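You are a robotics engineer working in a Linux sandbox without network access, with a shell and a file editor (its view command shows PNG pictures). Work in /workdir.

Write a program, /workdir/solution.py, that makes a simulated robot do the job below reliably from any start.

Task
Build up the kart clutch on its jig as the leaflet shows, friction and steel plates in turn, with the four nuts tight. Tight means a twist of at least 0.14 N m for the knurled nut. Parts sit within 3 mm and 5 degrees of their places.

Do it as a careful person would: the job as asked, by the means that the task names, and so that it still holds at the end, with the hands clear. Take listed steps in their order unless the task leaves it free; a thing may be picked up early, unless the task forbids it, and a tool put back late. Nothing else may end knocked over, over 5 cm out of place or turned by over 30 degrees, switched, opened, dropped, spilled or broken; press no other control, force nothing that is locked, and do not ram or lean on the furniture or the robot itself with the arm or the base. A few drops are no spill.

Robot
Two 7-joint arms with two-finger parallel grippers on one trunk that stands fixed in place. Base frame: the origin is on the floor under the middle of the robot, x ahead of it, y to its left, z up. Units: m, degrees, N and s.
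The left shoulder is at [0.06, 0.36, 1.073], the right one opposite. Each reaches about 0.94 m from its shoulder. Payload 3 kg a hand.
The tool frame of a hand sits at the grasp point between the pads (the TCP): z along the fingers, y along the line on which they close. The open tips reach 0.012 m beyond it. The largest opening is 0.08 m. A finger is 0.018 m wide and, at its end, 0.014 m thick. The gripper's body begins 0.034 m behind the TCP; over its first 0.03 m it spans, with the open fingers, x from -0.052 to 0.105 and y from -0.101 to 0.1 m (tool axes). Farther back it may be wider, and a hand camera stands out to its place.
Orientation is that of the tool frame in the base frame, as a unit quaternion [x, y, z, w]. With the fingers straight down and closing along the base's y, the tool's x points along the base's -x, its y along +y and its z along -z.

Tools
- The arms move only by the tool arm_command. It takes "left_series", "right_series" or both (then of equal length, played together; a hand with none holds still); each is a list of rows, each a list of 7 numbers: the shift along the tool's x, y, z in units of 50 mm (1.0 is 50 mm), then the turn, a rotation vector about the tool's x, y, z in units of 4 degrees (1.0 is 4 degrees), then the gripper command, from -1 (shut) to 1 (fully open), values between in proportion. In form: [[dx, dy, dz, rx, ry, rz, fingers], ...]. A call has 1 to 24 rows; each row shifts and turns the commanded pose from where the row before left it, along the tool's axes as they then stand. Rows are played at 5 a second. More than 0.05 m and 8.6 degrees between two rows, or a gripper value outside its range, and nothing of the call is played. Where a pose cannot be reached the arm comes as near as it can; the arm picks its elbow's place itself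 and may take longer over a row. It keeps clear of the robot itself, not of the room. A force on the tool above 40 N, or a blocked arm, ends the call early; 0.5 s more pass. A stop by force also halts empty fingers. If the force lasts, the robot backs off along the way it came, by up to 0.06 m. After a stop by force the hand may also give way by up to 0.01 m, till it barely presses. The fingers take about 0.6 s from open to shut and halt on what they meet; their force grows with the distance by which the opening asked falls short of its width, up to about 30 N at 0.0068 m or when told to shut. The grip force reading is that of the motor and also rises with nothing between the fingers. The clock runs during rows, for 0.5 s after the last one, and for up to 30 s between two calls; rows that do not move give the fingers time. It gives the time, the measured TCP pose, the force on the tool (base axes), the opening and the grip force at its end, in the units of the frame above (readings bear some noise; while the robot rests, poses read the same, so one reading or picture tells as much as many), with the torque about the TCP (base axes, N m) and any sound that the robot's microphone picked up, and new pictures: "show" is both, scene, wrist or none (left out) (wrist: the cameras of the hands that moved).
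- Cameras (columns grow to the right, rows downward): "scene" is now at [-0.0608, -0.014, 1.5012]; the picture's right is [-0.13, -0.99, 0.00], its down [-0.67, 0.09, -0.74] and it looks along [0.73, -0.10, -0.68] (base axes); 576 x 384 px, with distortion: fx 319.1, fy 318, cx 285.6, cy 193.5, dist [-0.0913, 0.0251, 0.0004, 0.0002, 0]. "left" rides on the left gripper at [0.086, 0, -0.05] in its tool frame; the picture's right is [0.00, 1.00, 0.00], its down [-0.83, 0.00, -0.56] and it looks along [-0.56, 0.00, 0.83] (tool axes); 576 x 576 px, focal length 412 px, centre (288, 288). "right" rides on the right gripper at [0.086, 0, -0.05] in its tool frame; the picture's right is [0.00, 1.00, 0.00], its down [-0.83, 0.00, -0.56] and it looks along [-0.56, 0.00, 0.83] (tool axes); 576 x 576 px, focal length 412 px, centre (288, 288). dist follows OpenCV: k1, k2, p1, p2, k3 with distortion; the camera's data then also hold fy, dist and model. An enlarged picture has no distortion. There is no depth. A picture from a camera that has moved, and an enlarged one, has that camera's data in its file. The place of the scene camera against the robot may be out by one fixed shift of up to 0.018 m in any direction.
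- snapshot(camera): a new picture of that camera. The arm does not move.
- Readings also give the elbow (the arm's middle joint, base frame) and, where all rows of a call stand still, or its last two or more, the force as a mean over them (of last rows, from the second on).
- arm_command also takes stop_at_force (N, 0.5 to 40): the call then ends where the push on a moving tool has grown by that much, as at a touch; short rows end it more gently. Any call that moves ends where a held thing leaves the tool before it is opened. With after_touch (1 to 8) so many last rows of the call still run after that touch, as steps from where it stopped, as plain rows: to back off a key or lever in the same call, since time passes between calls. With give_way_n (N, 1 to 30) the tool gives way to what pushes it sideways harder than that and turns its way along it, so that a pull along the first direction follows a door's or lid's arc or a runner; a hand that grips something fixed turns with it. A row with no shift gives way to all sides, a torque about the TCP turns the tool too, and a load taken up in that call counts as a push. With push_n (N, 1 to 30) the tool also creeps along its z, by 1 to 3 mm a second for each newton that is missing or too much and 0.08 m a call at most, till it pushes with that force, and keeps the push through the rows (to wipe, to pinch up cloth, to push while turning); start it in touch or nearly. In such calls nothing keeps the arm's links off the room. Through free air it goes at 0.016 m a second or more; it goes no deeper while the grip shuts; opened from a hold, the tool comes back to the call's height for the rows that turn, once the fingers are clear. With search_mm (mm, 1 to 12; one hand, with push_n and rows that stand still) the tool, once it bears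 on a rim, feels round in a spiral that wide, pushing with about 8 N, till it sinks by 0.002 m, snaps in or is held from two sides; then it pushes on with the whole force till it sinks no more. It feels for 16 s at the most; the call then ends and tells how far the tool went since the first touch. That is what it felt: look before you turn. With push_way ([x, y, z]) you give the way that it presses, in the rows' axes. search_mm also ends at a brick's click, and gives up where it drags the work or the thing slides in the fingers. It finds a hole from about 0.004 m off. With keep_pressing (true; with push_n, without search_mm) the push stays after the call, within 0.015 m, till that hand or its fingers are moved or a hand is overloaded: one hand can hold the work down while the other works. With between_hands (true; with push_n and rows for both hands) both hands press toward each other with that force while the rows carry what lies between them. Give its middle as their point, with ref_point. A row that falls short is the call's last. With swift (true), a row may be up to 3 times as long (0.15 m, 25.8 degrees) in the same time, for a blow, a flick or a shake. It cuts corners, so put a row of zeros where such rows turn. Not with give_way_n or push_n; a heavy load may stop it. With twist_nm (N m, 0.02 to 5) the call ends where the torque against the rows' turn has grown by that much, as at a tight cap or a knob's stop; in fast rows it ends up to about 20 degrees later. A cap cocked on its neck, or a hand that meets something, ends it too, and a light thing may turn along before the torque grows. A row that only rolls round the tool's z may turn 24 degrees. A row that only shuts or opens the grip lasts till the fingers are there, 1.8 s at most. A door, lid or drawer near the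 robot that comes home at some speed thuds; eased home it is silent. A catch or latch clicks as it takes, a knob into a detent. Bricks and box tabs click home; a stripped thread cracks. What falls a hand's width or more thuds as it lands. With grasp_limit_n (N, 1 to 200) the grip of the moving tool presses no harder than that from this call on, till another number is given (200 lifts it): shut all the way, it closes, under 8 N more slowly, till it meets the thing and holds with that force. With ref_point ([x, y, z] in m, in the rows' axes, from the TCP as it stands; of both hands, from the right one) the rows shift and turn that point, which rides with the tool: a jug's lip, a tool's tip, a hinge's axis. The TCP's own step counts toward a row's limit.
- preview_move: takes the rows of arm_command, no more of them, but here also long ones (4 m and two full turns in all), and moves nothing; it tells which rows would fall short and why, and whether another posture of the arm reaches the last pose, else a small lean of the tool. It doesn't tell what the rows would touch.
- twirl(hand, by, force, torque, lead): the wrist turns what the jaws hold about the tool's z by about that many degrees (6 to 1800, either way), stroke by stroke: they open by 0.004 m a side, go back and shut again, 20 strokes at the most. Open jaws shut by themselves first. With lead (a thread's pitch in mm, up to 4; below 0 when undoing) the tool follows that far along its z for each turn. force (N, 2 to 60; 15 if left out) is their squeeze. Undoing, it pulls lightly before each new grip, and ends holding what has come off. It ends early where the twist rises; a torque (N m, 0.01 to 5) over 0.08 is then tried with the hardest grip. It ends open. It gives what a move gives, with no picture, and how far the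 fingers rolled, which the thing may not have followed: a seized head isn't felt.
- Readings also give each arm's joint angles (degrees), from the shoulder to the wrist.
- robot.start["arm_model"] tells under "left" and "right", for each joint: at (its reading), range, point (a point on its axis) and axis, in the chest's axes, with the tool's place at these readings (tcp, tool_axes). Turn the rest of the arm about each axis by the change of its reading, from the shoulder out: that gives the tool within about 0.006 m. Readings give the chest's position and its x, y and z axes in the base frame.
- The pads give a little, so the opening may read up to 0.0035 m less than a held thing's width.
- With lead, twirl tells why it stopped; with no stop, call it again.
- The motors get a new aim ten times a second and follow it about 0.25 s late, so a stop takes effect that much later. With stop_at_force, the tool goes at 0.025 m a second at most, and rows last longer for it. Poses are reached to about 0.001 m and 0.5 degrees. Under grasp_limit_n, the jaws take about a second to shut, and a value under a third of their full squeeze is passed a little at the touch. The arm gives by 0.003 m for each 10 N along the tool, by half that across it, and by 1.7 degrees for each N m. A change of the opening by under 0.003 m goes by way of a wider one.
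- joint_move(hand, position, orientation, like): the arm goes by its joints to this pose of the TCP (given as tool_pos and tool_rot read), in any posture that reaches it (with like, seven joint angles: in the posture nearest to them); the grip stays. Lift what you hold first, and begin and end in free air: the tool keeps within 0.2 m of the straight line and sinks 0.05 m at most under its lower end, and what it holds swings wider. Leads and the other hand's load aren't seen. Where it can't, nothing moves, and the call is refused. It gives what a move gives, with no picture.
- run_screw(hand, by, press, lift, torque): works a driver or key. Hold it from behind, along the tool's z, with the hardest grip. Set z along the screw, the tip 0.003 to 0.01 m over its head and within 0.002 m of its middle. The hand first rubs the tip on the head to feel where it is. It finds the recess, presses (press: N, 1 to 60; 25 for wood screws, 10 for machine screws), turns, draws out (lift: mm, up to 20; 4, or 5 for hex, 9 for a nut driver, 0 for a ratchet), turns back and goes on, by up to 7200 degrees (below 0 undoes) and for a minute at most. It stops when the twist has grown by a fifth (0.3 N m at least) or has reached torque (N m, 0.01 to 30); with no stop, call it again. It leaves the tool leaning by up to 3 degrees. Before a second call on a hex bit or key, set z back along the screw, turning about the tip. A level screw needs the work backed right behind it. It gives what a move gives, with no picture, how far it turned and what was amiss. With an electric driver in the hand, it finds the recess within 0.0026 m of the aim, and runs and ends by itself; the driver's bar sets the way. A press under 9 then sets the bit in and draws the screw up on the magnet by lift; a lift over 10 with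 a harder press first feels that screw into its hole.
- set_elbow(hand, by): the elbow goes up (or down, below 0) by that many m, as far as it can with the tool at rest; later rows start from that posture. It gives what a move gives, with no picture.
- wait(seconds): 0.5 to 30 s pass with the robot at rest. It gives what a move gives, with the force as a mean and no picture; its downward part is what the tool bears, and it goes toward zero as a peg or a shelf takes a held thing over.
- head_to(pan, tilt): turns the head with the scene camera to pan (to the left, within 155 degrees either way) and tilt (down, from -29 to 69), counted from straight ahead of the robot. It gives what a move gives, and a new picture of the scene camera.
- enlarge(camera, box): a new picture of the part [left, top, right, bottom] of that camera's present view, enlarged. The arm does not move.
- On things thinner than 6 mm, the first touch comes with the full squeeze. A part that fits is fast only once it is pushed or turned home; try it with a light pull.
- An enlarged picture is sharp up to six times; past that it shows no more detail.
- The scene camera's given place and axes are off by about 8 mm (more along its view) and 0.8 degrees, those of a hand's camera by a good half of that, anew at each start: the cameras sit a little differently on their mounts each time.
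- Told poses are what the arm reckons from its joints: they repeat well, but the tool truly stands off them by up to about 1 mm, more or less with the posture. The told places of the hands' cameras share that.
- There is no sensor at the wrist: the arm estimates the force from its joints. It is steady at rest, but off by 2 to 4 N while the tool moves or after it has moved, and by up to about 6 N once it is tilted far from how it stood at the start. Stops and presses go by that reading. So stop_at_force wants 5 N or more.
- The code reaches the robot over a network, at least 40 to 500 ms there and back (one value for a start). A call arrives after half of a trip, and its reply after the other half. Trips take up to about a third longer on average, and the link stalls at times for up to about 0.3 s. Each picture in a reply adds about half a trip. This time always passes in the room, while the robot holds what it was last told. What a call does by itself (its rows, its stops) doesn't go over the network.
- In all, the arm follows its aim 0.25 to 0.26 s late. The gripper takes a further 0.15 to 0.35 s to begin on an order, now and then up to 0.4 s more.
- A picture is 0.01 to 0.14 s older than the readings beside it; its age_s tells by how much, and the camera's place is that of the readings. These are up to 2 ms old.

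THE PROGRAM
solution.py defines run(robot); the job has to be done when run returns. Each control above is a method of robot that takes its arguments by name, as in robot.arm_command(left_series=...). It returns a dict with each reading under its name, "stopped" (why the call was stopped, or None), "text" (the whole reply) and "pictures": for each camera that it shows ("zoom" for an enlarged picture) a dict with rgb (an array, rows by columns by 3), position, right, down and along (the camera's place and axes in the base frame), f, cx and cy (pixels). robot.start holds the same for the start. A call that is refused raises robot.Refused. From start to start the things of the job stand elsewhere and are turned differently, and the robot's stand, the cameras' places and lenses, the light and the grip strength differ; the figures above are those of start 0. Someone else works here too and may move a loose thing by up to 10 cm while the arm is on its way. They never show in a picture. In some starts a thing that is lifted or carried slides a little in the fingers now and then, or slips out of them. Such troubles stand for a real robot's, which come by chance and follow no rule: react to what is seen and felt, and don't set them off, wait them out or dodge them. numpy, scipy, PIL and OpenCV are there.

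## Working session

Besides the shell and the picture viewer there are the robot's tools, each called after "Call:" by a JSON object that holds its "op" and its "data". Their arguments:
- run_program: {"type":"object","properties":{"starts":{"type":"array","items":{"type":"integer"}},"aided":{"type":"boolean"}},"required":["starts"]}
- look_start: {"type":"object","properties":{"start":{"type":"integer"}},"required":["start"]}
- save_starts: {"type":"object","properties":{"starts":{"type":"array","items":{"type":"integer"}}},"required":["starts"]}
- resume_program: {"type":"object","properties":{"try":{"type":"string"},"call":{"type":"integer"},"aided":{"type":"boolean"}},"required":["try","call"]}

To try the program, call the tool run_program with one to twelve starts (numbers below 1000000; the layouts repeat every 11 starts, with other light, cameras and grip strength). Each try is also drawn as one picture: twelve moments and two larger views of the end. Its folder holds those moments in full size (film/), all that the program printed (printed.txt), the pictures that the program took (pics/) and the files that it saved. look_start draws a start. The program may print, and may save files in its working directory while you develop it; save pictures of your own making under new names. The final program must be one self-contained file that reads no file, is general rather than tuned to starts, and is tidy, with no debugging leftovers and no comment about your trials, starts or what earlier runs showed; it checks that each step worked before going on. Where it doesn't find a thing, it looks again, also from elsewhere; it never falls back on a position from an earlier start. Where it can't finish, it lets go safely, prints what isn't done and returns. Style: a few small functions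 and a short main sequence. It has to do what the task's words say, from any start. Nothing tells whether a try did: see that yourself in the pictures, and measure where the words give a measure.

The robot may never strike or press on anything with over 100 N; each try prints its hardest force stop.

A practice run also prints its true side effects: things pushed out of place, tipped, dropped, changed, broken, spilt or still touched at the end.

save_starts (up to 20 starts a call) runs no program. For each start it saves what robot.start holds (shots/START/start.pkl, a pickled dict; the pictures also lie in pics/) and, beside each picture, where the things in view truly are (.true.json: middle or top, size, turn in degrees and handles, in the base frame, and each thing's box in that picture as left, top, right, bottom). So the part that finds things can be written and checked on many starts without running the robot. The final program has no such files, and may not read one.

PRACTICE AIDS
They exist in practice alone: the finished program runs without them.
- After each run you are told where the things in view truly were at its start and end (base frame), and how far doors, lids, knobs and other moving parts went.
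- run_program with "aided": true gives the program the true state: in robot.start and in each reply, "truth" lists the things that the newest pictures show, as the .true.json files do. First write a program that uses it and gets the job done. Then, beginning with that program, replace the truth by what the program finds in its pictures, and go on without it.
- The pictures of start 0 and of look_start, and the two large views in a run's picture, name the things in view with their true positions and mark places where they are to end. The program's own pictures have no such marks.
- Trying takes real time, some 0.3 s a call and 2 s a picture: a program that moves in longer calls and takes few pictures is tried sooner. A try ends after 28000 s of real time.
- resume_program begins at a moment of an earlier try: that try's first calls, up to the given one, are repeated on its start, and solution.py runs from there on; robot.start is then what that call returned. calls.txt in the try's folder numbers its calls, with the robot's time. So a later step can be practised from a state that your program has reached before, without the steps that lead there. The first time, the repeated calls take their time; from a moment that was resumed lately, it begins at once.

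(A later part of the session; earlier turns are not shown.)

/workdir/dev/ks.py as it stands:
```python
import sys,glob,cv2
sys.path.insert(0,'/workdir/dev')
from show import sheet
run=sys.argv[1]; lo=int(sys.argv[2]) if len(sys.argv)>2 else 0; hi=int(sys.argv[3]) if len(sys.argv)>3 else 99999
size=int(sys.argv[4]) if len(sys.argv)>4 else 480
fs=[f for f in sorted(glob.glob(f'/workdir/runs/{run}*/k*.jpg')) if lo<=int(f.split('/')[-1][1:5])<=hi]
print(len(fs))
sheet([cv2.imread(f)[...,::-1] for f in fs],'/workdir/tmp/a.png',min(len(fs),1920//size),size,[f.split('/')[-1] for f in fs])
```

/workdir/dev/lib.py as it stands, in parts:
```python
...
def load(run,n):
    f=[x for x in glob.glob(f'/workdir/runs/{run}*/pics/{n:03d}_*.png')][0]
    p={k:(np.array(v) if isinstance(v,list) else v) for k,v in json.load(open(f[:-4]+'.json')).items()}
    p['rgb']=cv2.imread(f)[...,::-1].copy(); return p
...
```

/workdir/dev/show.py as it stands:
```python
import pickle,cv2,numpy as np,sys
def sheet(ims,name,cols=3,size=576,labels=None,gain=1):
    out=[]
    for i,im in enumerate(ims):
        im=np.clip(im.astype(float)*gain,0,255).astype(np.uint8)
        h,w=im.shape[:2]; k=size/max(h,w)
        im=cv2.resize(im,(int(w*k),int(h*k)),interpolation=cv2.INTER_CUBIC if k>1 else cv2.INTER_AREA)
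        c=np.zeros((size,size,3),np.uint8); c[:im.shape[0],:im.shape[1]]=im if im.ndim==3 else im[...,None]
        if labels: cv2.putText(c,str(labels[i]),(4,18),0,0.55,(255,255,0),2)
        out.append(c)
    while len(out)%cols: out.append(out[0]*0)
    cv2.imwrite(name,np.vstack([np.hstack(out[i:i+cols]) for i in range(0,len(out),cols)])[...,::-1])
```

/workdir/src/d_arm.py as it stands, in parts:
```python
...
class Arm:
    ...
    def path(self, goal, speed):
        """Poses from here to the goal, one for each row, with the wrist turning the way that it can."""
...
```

```bash
cd /workdir; for s in 37 38 40 43 46; do echo "== $s"; n=$(grep -nE "\] DROP " runs/031_start$s/log.txt | tail -n 1 | cut -d: -f1); tail -n +$n runs/031_start$s/log.txt | grep -v "  again" | grep -v "\] seat" | cut -c1-170 | head -n 16; done
```

```text
== 37
[284 581s w1044] DROP release bearing 0.07 [ 712.94 -185.84  767.4 ]
[286 584s w1047] SETBACK it was dropped for a test
[304 628s w1118] examined release bearing [ 713.33 -188.5   739.6 ] yaw -0.0 tilt 0.0 q 0.82 [ 0.5  -0.32 -0.2 ] T[713, -188, 740, 748] y-91.0 t0 2 1
[304 628s w1118] survey 20 [(' plate', 879, 45, 0.69), ('ed nut', 597, -180, 0.78), ('ed nut', 601, -276, 0.75), ('ed nut', 590, -48, 0.75), ('ed nut', 611, -126, 0.74), 
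[304 628s w1119] PICK release bearing right lean 4 merit 18.82 yaws 45 0 tilt 0.0  24.8
[307 633s w1127] hover release bearing [ 713.62 -188.4   739.6 ] yaw -0.0 tilt 0.0 q 0.86 [0.29 0.1  0.  ] T[713, -188, 740, 748] y-91.0 t0
[309 636s w1131] SETBACK the fingers met something beside the release bearing
[327 679s w1204] examined release bearing [ 713.44 -188.02  739.21] yaw -0.0 tilt 0.0 q 0.83 [ 0.88  0.32 -0.59] T[713, -188, 740, 748] y-91.0 t0 2 1
[327 679s w1204] survey 20 [(' plate', 879, 45, 0.69), ('ed nut', 597, -180, 0.78), ('ed nut', 601, -276, 0.75), ('ed nut', 590, -48, 0.75), ('ed nut', 611, -126, 0.74), 
[327 679s w1205] PICK release bearing right lean 4 merit 19.29 yaws 45 0 tilt 0.0  24.8
[330 685s w1212] hover release bearing [ 713.87 -188.27  739.21] yaw -0.0 tilt 0.0 q 0.86 [ 0.43 -0.25  0.  ] T[713, -188, 740, 748] y-91.0 t0
[332 688s w1214] SETBACK the fingers met something beside the release bearing
[350 732s w1300] examined release bearing [ 713.26 -188.42  739.72] yaw -0.0 tilt 0.0 q 0.83 [ 0.23 -0.12 -0.08] T[713, -188, 740, 748] y-91.0 t0 2 1
[350 732s w1300] survey 20 [(' plate', 879, 45, 0.69), ('ed nut', 597, -180, 0.78), ('ed nut', 601, -276, 0.75), ('ed nut', 590, -48, 0.75), ('ed nut', 611, -126, 0.74), 
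[350 732s w1302] PICK release bearing right lean 4 merit 18.86 yaws 45 0 tilt 0.0  24.8
[353 737s w1308] hover release bearing [ 713.25 -188.37  739.72] yaw -0.0 tilt 0.0 q 0.86 [-0.01  0.05  0.  ] T[713, -188, 740, 748] y-91.0 t0
== 38
[125 255s w544] DROP thrust washer 0.61 [ 766.21 -221.85  818.8 ]
[127 258s w548] SETBACK it was dropped for a test
[145 315s w681] examined thrust washer [ 738.45 -225.33  746.11] yaw 0.1 tilt 12.1 q 0.61 [ 2.22 -0.6  -2.33] T[738, -225, 739, 756] y-87.0 t160 2 1
[145 315s w681] survey 20 [(' plate', 639, -550, 0.78), (' plate', 640, -390, 0.74), (' plate', 677, 73, 0.71), (' plate', 861, -23, 0.67), (' plate', 683, 233, 0.66), ('
[145 315s w681] PICK thrust washer right lean 7 merit 10.94 yaws 68 15 tilt 12.11  34.5
[148 319s w686] hover thrust washer [ 738.68 -225.33  746.11] yaw 0.1 tilt 12.1 q 0.56 [0.22 0.   0.  ] T[738, -225, 739, 756] y-87.0 t160
[150 324s w690] SETBACK the fingers met something beside the thrust washer
[168 382s w796] examined thrust washer [ 737.99 -225.75  746.52] yaw 0.1 tilt 13.0 q 0.62 [ 1.72 -1.13 -1.92] T[738, -225, 739, 756] y-87.0 t160 2 1
[168 382s w796] survey 20 [(' plate', 639, -550, 0.78), (' plate', 640, -390, 0.74), (' plate', 677, 73, 0.71), (' plate', 861, -23, 0.67), (' plate', 683, 233, 0.66), ('
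[168 382s w796] PICK thrust washer right lean 7 merit 11.65 yaws 67 15 tilt 13.04  34.5
[171 385s w800] hover thrust washer [ 738.34 -225.88  746.52] yaw 0.1 tilt 13.0 q 0.57 [ 0.35 -0.13  0.  ] T[738, -225, 739, 756] y-87.0 t160
[173 389s w804] SETBACK the fingers met something beside the thrust washer
[191 447s w904] examined thrust washer [ 738.65 -225.4   746.1 ] yaw 0.1 tilt 12.5 q 0.62 [ 2.16 -0.73 -2.33] T[738, -225, 739, 756] y-87.0 t160 2 1
[191 447s w904] survey 20 [(' plate', 639, -550, 0.78), (' plate', 640, -390, 0.74), (' plate', 677, 73, 0.71), (' plate', 861, -23, 0.67), (' plate', 683, 233, 0.66), ('
[191 447s w905] PICK thrust washer right lean 7 merit 10.74 yaws 66 15 tilt 12.47  34.5
[194 451s w909] hover thrust washer [ 738.83 -225.45  746.1 ] yaw 0.1 tilt 12.5 q 0.56 [ 0.19 -0.04 -0.  ] T[738, -225, 739, 756] y-87.0 t160
== 40
[360 730s w1237] DROP pusher 0.5 [ 736.6  -143.78  852.43]
[361 732s w1238] TEXT arm_command chest axes: [[1.0, 0.0, 0.0], [0.0, 1.0, 0.0], [0.0, 0.0, 1.0]] | head pan, tilt: [-9.4, 44.1] | heard: thud
[362 733s w1239] SETBACK it was dropped for a test
[384 781s w1347] examined pusher [ 765.16 -225.99  757.4 ] none T[753, -122, 733, 766] y38.0 t131 2 0
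[388 793s w1373] examined pusher [ 974.33 -247.71  751.11] yaw 2.4 tilt 56.8 q 0.54 [ 7.92 10.32 -0.8 ] T[753, -122, 733, 766] y38.0 t131 2 8
[388 793s w1373] survey 20 [(' plate', 843, -16, 0.62), ('ed nut', 626, -292, 0.71), ('ed nut', 613, -203, 0.71), ('ed nut', 604, -131, 0.7), ('ed nut', 632, -78, 0.66), 
[388 793s w1411] SETBACK the pusher is out of reach
[409 866s w1523] examined pusher [ 764.17 -232.    766.51] yaw 1.3 tilt 108.0 q 0.34 [7.27 7.09 6.02] T[753, -122, 733, 766] y38.0 t131 2 1
[413 877s w1546] examined pusher [ 972.84 -247.34  753.37] yaw 1.2 tilt 59.3 q 0.51 [ 6.29 10.24  1.07] T[753, -122, 733, 766] y38.0 t131 2 7
[417 889s w1574] examined pusher [ 954.32 -143.64  757.4 ] none T[753, -122, 733, 766] y38.0 t131 2 0
[421 925s w1698] examined pusher [ 839.36 -187.92  790.92] yaw -4.4 tilt 84.7 q 0.33 [  6.66 -27.55 -19.89] T[753, -122, 733, 766] y38.0 t131 2 3
[425 940s w1721] examined pusher [ 775.51 -226.61  752.11] none T[753, -122, 733, 766] y38.0 t131 2 0
[429 951s w1740] examined pusher [ 898.28 -178.7   762.38] yaw -3.6 tilt 111.5 q 0.04 [15.64  3.22  6.6 ] T[753, -122, 733, 766] y38.0 t131 2 1
[433 961s w1763] examined pusher [ 896.17 -140.1   731.12] yaw -8.2 tilt 102.3 q 0.00 [ 36.45  -4.9  -23.12] T[753, -122, 733, 766] y38.0 t131 2 3
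[437 973s w1792] examined pusher [ 891.93 -227.83  774.15] yaw 1.3 tilt 107.4 q 0.31 [-6.95  7.07 19.05] T[753, -122, 733, 766] y38.0 t131 2 3
[441 984s w1810] examined pusher [ 749.2  -128.74  754.13] yaw 11.3 tilt 113.8 q 0.40 [-20.67  -9.32  -2.02] T[753, -122, 733, 766] y38.0 t131 2 7
== 43
[266 621s w1189] DROP steel plate 0.65 [ 770.7  -230.78  851.9 ]
[268 624s w1193] SETBACK it was dropped for a test
[290 680s w1300] examined clutch spring [ 769.03 -233.92  727.62] yaw 0.5 tilt 16.7 q 0.33 [  6.97   8.1  -12.87] T[669, -235, 740, 768] y-80.0 t0 2 1
[294 692s w1312] examined clutch spring [ 779.89 -301.88  740.43] yaw -0.0 tilt 0.0 q 0.69 [-1.24 -0.33  0.53] T[780, -303, 740, 768] y-63.0 t0 2 1
[298 699s w1344] examined steel plate [ 781.2  -244.28  770.37] yaw 12.9 tilt 36.1 q 0.40 [-4.23 -2.57 18.26] T[780, -251, 725, 829] y-73.0 t42 2 2
[302 716s w1399] examined steel plate [ 871.67 -187.84  832.66] yaw -0.4 tilt 44.3 q 0.48 [ 37.57 -18.85  29.8 ] T[780, -251, 725, 829] y-73.0 t42 2 1
[306 735s w1425] examined steel plate [ 896.56 -162.8   768.1 ] yaw 5.5 tilt 46.4 q 0.22 [-20.23  22.63  27.86] T[780, -251, 725, 829] y-73.0 t42 2 1
[310 750s w1460] examined steel plate [ 895.3  -153.63  756.  ] none T[780, -251, 725, 829] y-73.0 t42 2 0
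[314 763s w1494] examined steel plate [ 779.99 -249.21  776.7 ] yaw 9.3 tilt 37.6 q 0.61 [-15.79 -14.72  36.58] T[780, -251, 725, 829] y-73.0 t42 2 5
[314 763s w1494] survey 20 [(' plate', 676, -508, 0.71), (' plate', 822, -1, 0.65), ('ed nut', 588, -176, 0.74), (' plate', 659, 183, 0.52), ('ed nut', 624, -225, 0.65), 
[314 763s w1494] PICK steel plate right lean 4 merit 13.77 yaws -82 0 tilt 37.57  52
[317 779s w1506] hover steel plate [ 779.3  -250.05  776.7 ] yaw 8.9 tilt 37.6 q 0.33 [-0.69 -0.84  0.  ] T[780, -251, 725, 829] y-73.0 t42
[317 779s w1506] SETBACK the steel plate is not where it was
[339 839s w1643] examined steel plate [ 797.07 -241.64  760.61] yaw 27.9 tilt 3.9 q 0.22 [11.    1.03  8.71] T[780, -251, 725, 829] y-73.0 t42 2 1
[343 859s w1699] examined steel plate [ 869.   -180.71  837.55] yaw 5.2 tilt 44.4 q 0.49 [ 34.9  -11.72  34.7 ] T[780, -251, 725, 829] y-73.0 t42 2 1
[347 877s w1731] examined steel plate [ 780.78 -245.25  770.89] yaw 12.7 tilt 32.1 q 0.36 [-5.43  0.5  15.82] T[780, -251, 725, 829] y-73.0 t42 2 4
== 46
[321 626s w1072] DROP pusher 0.45 [ 728.4  -128.32  852.3 ]
[322 628s w1074] TEXT arm_command chest axes: [[1.0, 0.0, 0.0], [0.0, 1.0, 0.0], [0.0, 0.0, 1.0]] | head pan, tilt: [-9.8, 44.8] | heard: thud
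[323 629s w1075] SETBACK it was dropped for a test
[345 679s w1182] examined pusher [ 764.39 -232.73  767.16] yaw 2.0 tilt 111.1 q 0.35 [7.14 8.48 5.66] T[752, -188, 732, 768] y-65.0 t51 2 4
[349 690s w1201] examined pusher [ 768.01 -128.83  764.23] yaw 12.5 tilt 105.9 q 0.35 [  5.29 -19.43   3.6 ] T[752, -188, 732, 768] y-65.0 t51 2 2
[353 699s w1222] examined pusher [ 771.91 -128.17  764.3 ] yaw -1.2 tilt 67.5 q 0.40 [  6.   -23.57  10.23] T[752, -188, 732, 768] y-65.0 t51 2 2
[357 710s w1240] examined pusher [ 975.6  -327.83  748.1 ] yaw -3.3 tilt 53.0 q 0.60 [10.   -8.07 -3.78] T[752, -188, 732, 768] y-65.0 t51 2 8
[357 710s w1240] survey 20 [('ed nut', 596, -156, 0.82), (' plate', 858, 19, 0.65), ('ed nut', 602, -252, 0.75), ('ed nut', 618, -212, 0.73), ('ed nut', 634, -94, 0.71), 
[357 710s w1300] SETBACK the pusher is out of reach
[378 785s w1417] examined pusher [ 766.82 -232.23  764.54] yaw 6.9 tilt 108.4 q 0.35 [10.02  9.66  3.48] T[752, -188, 732, 768] y-65.0 t51 2 4
[382 795s w1431] examined pusher [ 773.25 -128.75  762.36] yaw -3.8 tilt 63.1 q 0.41 [  6.14 -23.89   8.98] T[752, -188, 732, 768] y-65.0 t51 2 3
[386 805s w1445] examined pusher [ 760.2  -207.11  772.24] yaw -1.0 tilt 90.7 q 0.40 [ 4.59 19.55 14.22] T[752, -188, 732, 768] y-65.0 t51 2 1
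[390 816s w1467] examined pusher [ 978.95 -352.7   741.86] yaw 1.6 tilt 55.5 q 0.66 [ 12.04  22.85 -10.37] T[752, -188, 732, 768] y-65.0 t51 2 7
[390 816s w1467] survey 20 [('ed nut', 596, -156, 0.82), (' plate', 858, 19, 0.65), ('ed nut', 602, -252, 0.75), ('ed nut', 618, -212, 0.73), ('ed nut', 634, -94, 0.71), 
[390 816s w1519] SETBACK the pusher is out of reach
[411 889s w1617] examined pusher [ 765.07 -232.76  766.76] yaw 2.0 tilt 112.1 q 0.36 [7.86 8.22 5.1 ] T[752, -188, 732, 768] y-65.0 t51 2 3
```

```bash
cd /workdir && for s in 41 42 44; do echo "== $s"; n=$(grep -nE "\] DROP " runs/031_start$s/log.txt | tail -n 1 | cut -d: -f1); tail -n +$n runs/031_start$s/log.txt | grep -v "  again" | grep -v "\] seat" | cut -c1-170 | head -n 12; done; grep -hE "\] DROP " runs/031_*/log.txt | wc -l;  grep -hE "\] DROP " runs/031_*/log.txt | awk '{print $5,$6}' | sed 's/ [0-9.]*$//' | sort | uniq -c
```

```text
== 41
[247 537s w940] DROP pusher 0.61 [ 785.93 -152.58  852.79]
[249 540s w944] SETBACK it was dropped for a test
[271 593s w1031] examined pusher [ 767.46 -245.55  767.06] yaw 0.4 tilt 108.9 q 0.32 [3.31 3.55 6.01] T? 2 1
[275 604s w1053] examined pusher [ 765.61 -113.31  757.8 ] none T? 2 0
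[279 614s w1066] examined pusher [ 766.72 -100.77  757.8 ] none T? 2 0
[283 625s w1082] examined pusher [ 948.77 -186.04  747.82] yaw -2.0 tilt 57.3 q 0.50 [  2.09 -21.55  -4.57] T? 2 2
[287 637s w1098] examined pusher [ 889.46 -238.91  757.8 ] none T? 2 0
[291 647s w1114] examined pusher [ 863.01 -224.41  787.57] yaw -3.7 tilt 95.6 q 0.30 [-36.09   1.97  28.79] T? 2 4
[295 684s w1230] examined pusher [ 818.41 -170.17  790.07] yaw 1.5 tilt 39.1 q 0.39 [-22.87  -1.16 -14.76] T[813, -171, 780, 813] y-153.0 t136 2 3
[299 700s w1259] examined pusher [ 918.93 -133.23  729.81] yaw -2.2 tilt 59.1 q 0.11 [ 25.75  23.99 -17.57] T? 2 3
[303 712s w1275] examined pusher [ 779.66 -137.76  731.73] yaw 11.7 tilt 103.9 q 0.00 [ 10.58 -17.97 -23.18] T? 2 1
[307 724s w1305] examined pusher [ 774.42 -227.85  752.51] none T? 2 0
== 42
[322 681s w1112] DROP pusher 0.65 [ 796.11 -162.16  852.98]
[324 684s w1116] SETBACK it was dropped for a test
[346 734s w1220] examined pusher [ 766.09 -218.86  770.81] yaw 4.7 tilt 97.6 q 0.37 [ 7.24 16.5  11.79] T[812, -171, 779, 814] y-119.0 t136 2 4
[350 746s w1245] examined pusher [ 956.85 -152.45  757.7 ] none T[812, -171, 779, 814] y-119.0 t136 2 0
[354 758s w1265] examined pusher [ 764.24 -240.62  757.7 ] none T[812, -171, 779, 814] y-119.0 t136 2 0
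[358 770s w1285] examined pusher [ 771.43 -121.4   765.67] yaw 7.6 tilt 113.6 q 0.31 [  9.75 -12.09   3.96] T[812, -171, 779, 814] y-119.0 t136 2 2
[362 806s w1417] examined pusher [ 817.13 -170.88  789.62] yaw 2.3 tilt 40.1 q 0.43 [-23.56  -0.43 -14.87] T[812, -171, 779, 814] y-119.0 t136 2 3
[366 822s w1445] examined pusher [ 901.   -173.68  732.57] yaw -1.4 tilt 71.8 q 0.05 [ 19.56  -6.28 -16.72] T[812, -171, 779, 814] y-119.0 t136 2 1
[370 834s w1459] examined pusher [ 774.35 -137.3   723.64] yaw -2.0 tilt 59.3 q 0.00 [  6.67 -21.94 -23.66] T[812, -171, 779, 814] y-119.0 t136 2 4
[374 845s w1477] examined pusher [ 763.64 -213.07  763.47] yaw -2.6 tilt 69.2 q 0.37 [-2.33 17.19 14.6 ] T[812, -171, 779, 814] y-119.0 t136 2 4
[378 857s w1498] examined pusher [ 892.65 -112.28  725.  ] yaw 5.1 tilt 67.9 q 0.34 [  1.56   8.89 -23.65] T[812, -171, 779, 814] y-119.0 t136 2 5
[382 869s w1525] examined pusher [ 889.18 -231.83  777.35] yaw -3.2 tilt 99.2 q 0.24 [-6.71  6.01 23.34] T[812, -171, 779, 814] y-119.0 t136 2 5
== 44
[289 615s w1028] DROP pusher 0.73 [ 822.28 -165.01  852.67]
[291 618s w1032] SETBACK it was dropped for a test
[313 673s w1129] examined pusher [ 765.91 -226.46  758.1 ] none T[838, -192, 779, 814] y86.0 t137 2 0
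[317 684s w1145] examined pusher [766.39 -99.76 758.1 ] none T[838, -192, 779, 814] y86.0 t137 2 0
[321 721s w1239] examined pusher [ 831.38 -199.39  802.77] yaw -2.2 tilt 108.7 q 0.47 [  2.7  -21.7  -12.98] T[838, -192, 779, 814] y86.0 t137 2 3
[325 737s w1267] examined pusher [ 802.76 -125.    731.03] yaw 7.1 tilt 97.7 q 0.00 [ 18.6  -18.7  -23.12] T[838, -192, 779, 814] y86.0 t137 2 2
[329 748s w1291] examined pusher [ 766.27 -231.51  766.31] yaw 4.5 tilt 110.5 q 0.33 [-0.77 -4.04 10.  ] T[838, -192, 779, 814] y86.0 t137 2 1
[333 760s w1315] examined pusher [ 881.09 -183.26  730.33] yaw 0.0 tilt 105.0 q 0.00 [ -5.69 -17.44 -25.07] T[838, -192, 779, 814] y86.0 t137 2 2
[337 772s w1344] examined pusher [ 890.95 -228.6   775.88] yaw 4.5 tilt 95.3 q 0.27 [-11.05   9.43  22.14] T[838, -192, 779, 814] y86.0 t137 2 4
[341 784s w1369] examined pusher [ 892.78 -135.96  723.06] yaw -3.0 tilt 65.4 q 0.00 [ 29.87  -0.21 -25.6 ] T[838, -192, 779, 814] y86.0 t137 2 5
[345 796s w1396] examined pusher [ 877.28 -123.89  767.22] yaw -3.4 tilt 67.5 q 0.34 [-12.95  -6.38  18.24] T[838, -192, 779, 814] y86.0 t137 2 6
[349 808s w1415] examined pusher [ 804.12 -126.49  731.68] yaw 4.5 tilt 104.7 q 0.00 [ 15.54 -16.67 -23.68] T[838, -192, 779, 814] y86.0 t137 2 4
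40
      5 bronze sleeve
      3 clutch hub
      3 clutch spring
      8 friction plate
      5 knurled nut
      5 pusher
      2 release bearing
      3 steel plate
      6 thrust washer
```

```bash
cd /workdir && for f in runs/0{19,2,3}*/log.txt; do grep -HE -B3 "SETBACK.*(left the tool|slipped)" $f | grep -E "PICK|SETBACK|shut|in hand|lowered" | sed 's/runs\///; s/log.txt//' | cut -c1-150; done; grep -l "left the tool" runs/*/printed.txt | wc -l
```

```text
023_start18/-[577 976s w1704] lowered [0.4  0.24 4.58] [1.3 0.6 0.8]
023_start18/:[580 982s w1714] SETBACK the right arm was stopped in row 3 (right hand): the held thing left the tool; the commanded pose is now the mea
026_start11/-[288 586s w829] PICK pressure plate left lean -35 merit 13.07 yaws 162 54 tilt 0.0
026_start11/-[295 602s w843] shut 33.1 32.6 [0.04 0.12 0.21] [-1.9 -1.9  1.3]
026_start11/:[301 618s w861] SETBACK the left arm was stopped in row 13 (left hand): the held thing left the tool; the commanded pose is now the measu
026_start15/-[221 441s w654] in hand friction plate [720.62  57.32 852.97] yaw 7.9 tilt 3.7 q 0.57 [-0.77 -0.17  0.46] [-0.67  3.79 -0.02] T[721, 57, 
026_start15/-[225 451s w662] lowered [ 0.51 -0.37 -0.59] [ 0.   0.3 -0.3]
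026_start15/:[230 460s w670] SETBACK the friction plate slipped out of the fingers
026_start15/-[309 617s w879] shut 32.9 42.9 [-0.1   0.06  0.51] [-2.1 -0.6  0.3]
026_start15/-[312 624s w890] in hand pressure plate [722.81  58.26 853.02] yaw -169.9 tilt 0.6 q 0.69 [0.19 1.17 0.21] [ 0.61 -0.02  2.07] T[723, 59, 
026_start15/:[316 636s w900] SETBACK the left arm was stopped in row 3 (left hand): the held thing left the tool; the commanded pose is now the measur
026_start35/-[78 162s w300] PICK clutch basket right lean 0 merit 24.07 yaws -41 -22 tilt 0.0
026_start35/-[83 171s w312] shut 5.8 42.1 [ 0.14  0.01 -0.4 ] [-0.2  2.4  0.2]
026_start35/:[85 174s w315] SETBACK the right arm was stopped in row 1 (right hand): the held thing left the tool; the commanded pose is now the measu
027_start12/-[61 137s w289] PICK bronze sleeve right lean 7 merit 20.97 yaws -30 15 tilt 0.0
027_start12/-[67 148s w300] shut 24.2 41.3 [0.46 0.32 0.39] [-0.4  1.3  1.5]
027_start12/:[69 150s w303] SETBACK the right arm was stopped in row 1 (right hand): the held thing left the tool; the commanded pose is now the measu
027_start14/-[541 1177s w1901] PICK knurled nut right lean 0 merit 24.52 yaws 20 0 tilt 0.0
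027_start14/-[547 1190s w1914] shut 20.2 39.2 [-0.39  0.67  0.1 ] [-0.5  0.2 -0.8]
027_start14/:[549 1195s w1919] SETBACK the right arm was stopped in row 8 (right hand): the held thing left the tool; the commanded pose is now the me
031_start45/-[592 1477s w2338] shut 15.9 44.4 [ 0.1  -0.7   0.47] [ 0.2  0.8 -0.9]
031_start45/:[594 1481s w2344] SETBACK the right arm was stopped in row 8 (right hand): the held thing left the tool; the commanded pose is now the me
12grep: runs/019*/log.txt: No such file or directory
```

```bash
cd /workdir && python3 dev/ks.py 031_start37 304 308; grep -E "PICK release" runs/031_start37/log.txt | cut -c1-120; sed -n '305,311p' runs/031_start37/calls.txt; ls runs/031_start37/pics | tail -n 40 | head -n 12
```

```text
3
[276 568s w1029] PICK release bearing right lean 4 merit 21.2 yaws 45 0 tilt 0.0  24.8
[304 628s w1119] PICK release bearing right lean 4 merit 18.82 yaws 45 0 tilt 0.0  24.8
[327 679s w1205] PICK release bearing right lean 4 merit 19.29 yaws 45 0 tilt 0.0  24.8
[350 732s w1302] PICK release bearing right lean 4 merit 18.86 yaws 45 0 tilt 0.0  24.8
305 630.7 s arm_command
306 632.7 s arm_command
307 632.9 s enlarge
308 635.3 s arm_command
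309 636.4 s arm_command
310 637.5 s arm_command
311 639.4 s arm_command
360_right.json
360_right.png
363_right.json
363_right.png
365_zoom.json
365_zoom.png
367_zoom.json
367_zoom.png
370_zoom.json
370_zoom.png
379_zoom.json
379_zoom.png
```

View /workdir/tmp/a.png

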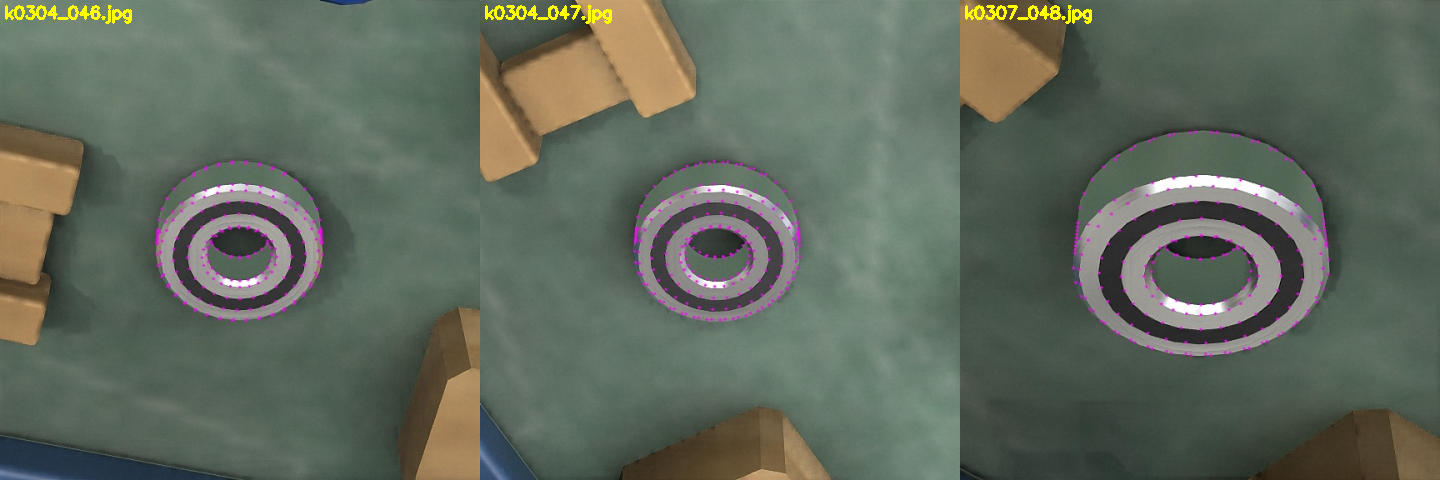

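```bash
cd /workdir && cat dev/show.py; cat dev/lib.py; python3 - <<'E'
import sys,glob,cv2,json,numpy as np
sys.path.insert(0,'/workdir/dev')
from show import sheet
fs=sorted(glob.glob('/workdir/runs/031_start37/pics/*_right.png'))
print([f[-13:] for f in fs][-6:])
im=cv2.imread(fs[-2])[...,::-1]
a=cv2.resize(im[150:450,140:440],(900,900),interpolation=cv2.INTER_CUBIC)
b=[cv2.imread(f)[...,::-1] for f in sorted(glob.glob('/workdir/runs/031_start38/k014[58]*.jpg'))]
sheet([a]+b,'/workdir/tmp/a.png',4,480,['']*4)
E
```

```text
import pickle,cv2,numpy as np,sys
def sheet(ims,name,cols=3,size=576,labels=None,gain=1):
    out=[]
    for i,im in enumerate(ims):
        im=np.clip(im.astype(float)*gain,0,255).astype(np.uint8)
        h,w=im.shape[:2]; k=size/max(h,w)
        im=cv2.resize(im,(int(w*k),int(h*k)),interpolation=cv2.INTER_CUBIC if k>1 else cv2.INTER_AREA)
        c=np.zeros((size,size,3),np.uint8); c[:im.shape[0],:im.shape[1]]=im if im.ndim==3 else im[...,None]
        if labels: cv2.putText(c,str(labels[i]),(4,18),0,0.55,(255,255,0),2)
        out.append(c)
    while len(out)%cols: out.append(out[0]*0)
    cv2.imwrite(name,np.vstack([np.hstack(out[i:i+cols]) for i in range(0,len(out),cols)])[...,::-1])
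import glob, json, pickle, os, sys, time
sys.path.insert(0,'/workdir/dev')
from show import sheet
exec(''.join(open(f).read() for f in sorted(glob.glob('/workdir/src/*.py'))+['/workdir/dev/head.py']))
def load(run,n):
    f=[x for x in glob.glob(f'/workdir/runs/{run}*/pics/{n:03d}_*.png')][0]
    p={k:(np.array(v) if isinstance(v,list) else v) for k,v in json.load(open(f[:-4]+'.json')).items()}
    p['rgb']=cv2.imread(f)[...,::-1].copy(); return p
def kept(f):
    d=pickle.load(open(f,'rb')); v=review(d)
    side=0 if (inverse(d['tool'])@d['told'])[0,3]>0 and d.get('side')=='left' else 1
    v.blind=[Thing(Shape('fingers',0,0,[],[block(*b) for b in hand_boxes(d['gap'][side])[4:]]),d['tool'])]+[unpack(p) for p in d['blind']]
    return v,[unpack(p) for p in d['things']]
def draw(view,things,gain=1.3,k=1):
    im=np.clip(view.rgb*gain,0,255).astype(np.uint8)
    if k!=1: im=cv2.resize(im,None,fx=k,fy=k,interpolation=cv2.INTER_CUBIC)
    for t in things:
        e=edges_in_view(view,t.shape,t.pose)
        for u in view.project(carry(t.pose,e[:,:3])):
            if np.abs(u).max()<2000: cv2.circle(im,tuple(int(round(x)) for x in ((u+.5)*k-.5)*16),12,(255,0,255),-1,cv2.LINE_AA,4)
    return im
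['383_right.png', '385_right.png', '387_right.png', '407_right.png', '409_right.png', '411_right.png']
```

View /workdir/tmp/a.png

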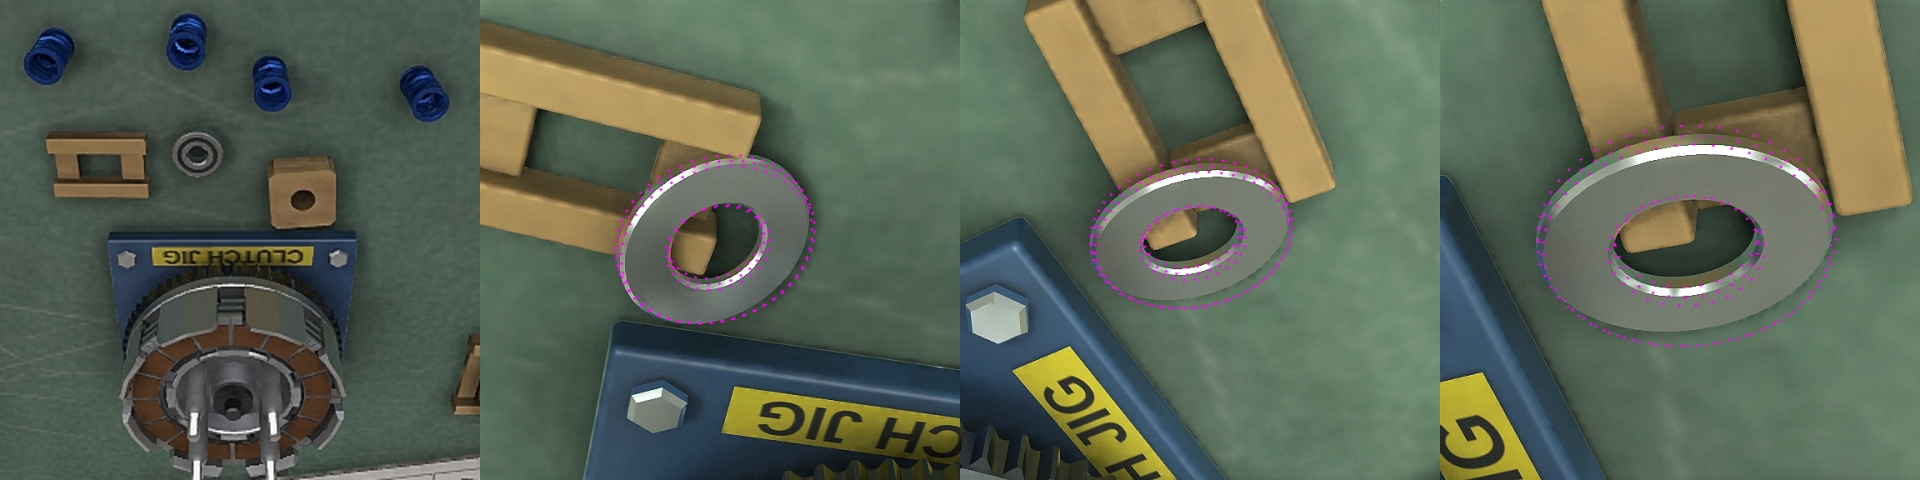

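```bash
cd /workdir && python3 - <<'E'
import sys,glob,cv2,pickle,numpy as np
sys.path.insert(0,'/workdir/dev')
from show import sheet
ims=[];lab=[]
for s,c in [(40,441),(41,295),(42,362),(44,321)]:
    for f in sorted(glob.glob(f'/workdir/runs/031_start{s}/k{c:04d}_*.pkl')):
        d=pickle.load(open(f,'rb')); ims.append(d['rgb']); lab.append(f'{s} {c}')
sheet(ims,'/workdir/tmp/a.png',4,480,lab,1.3)
E
```

```text
(no output)
```

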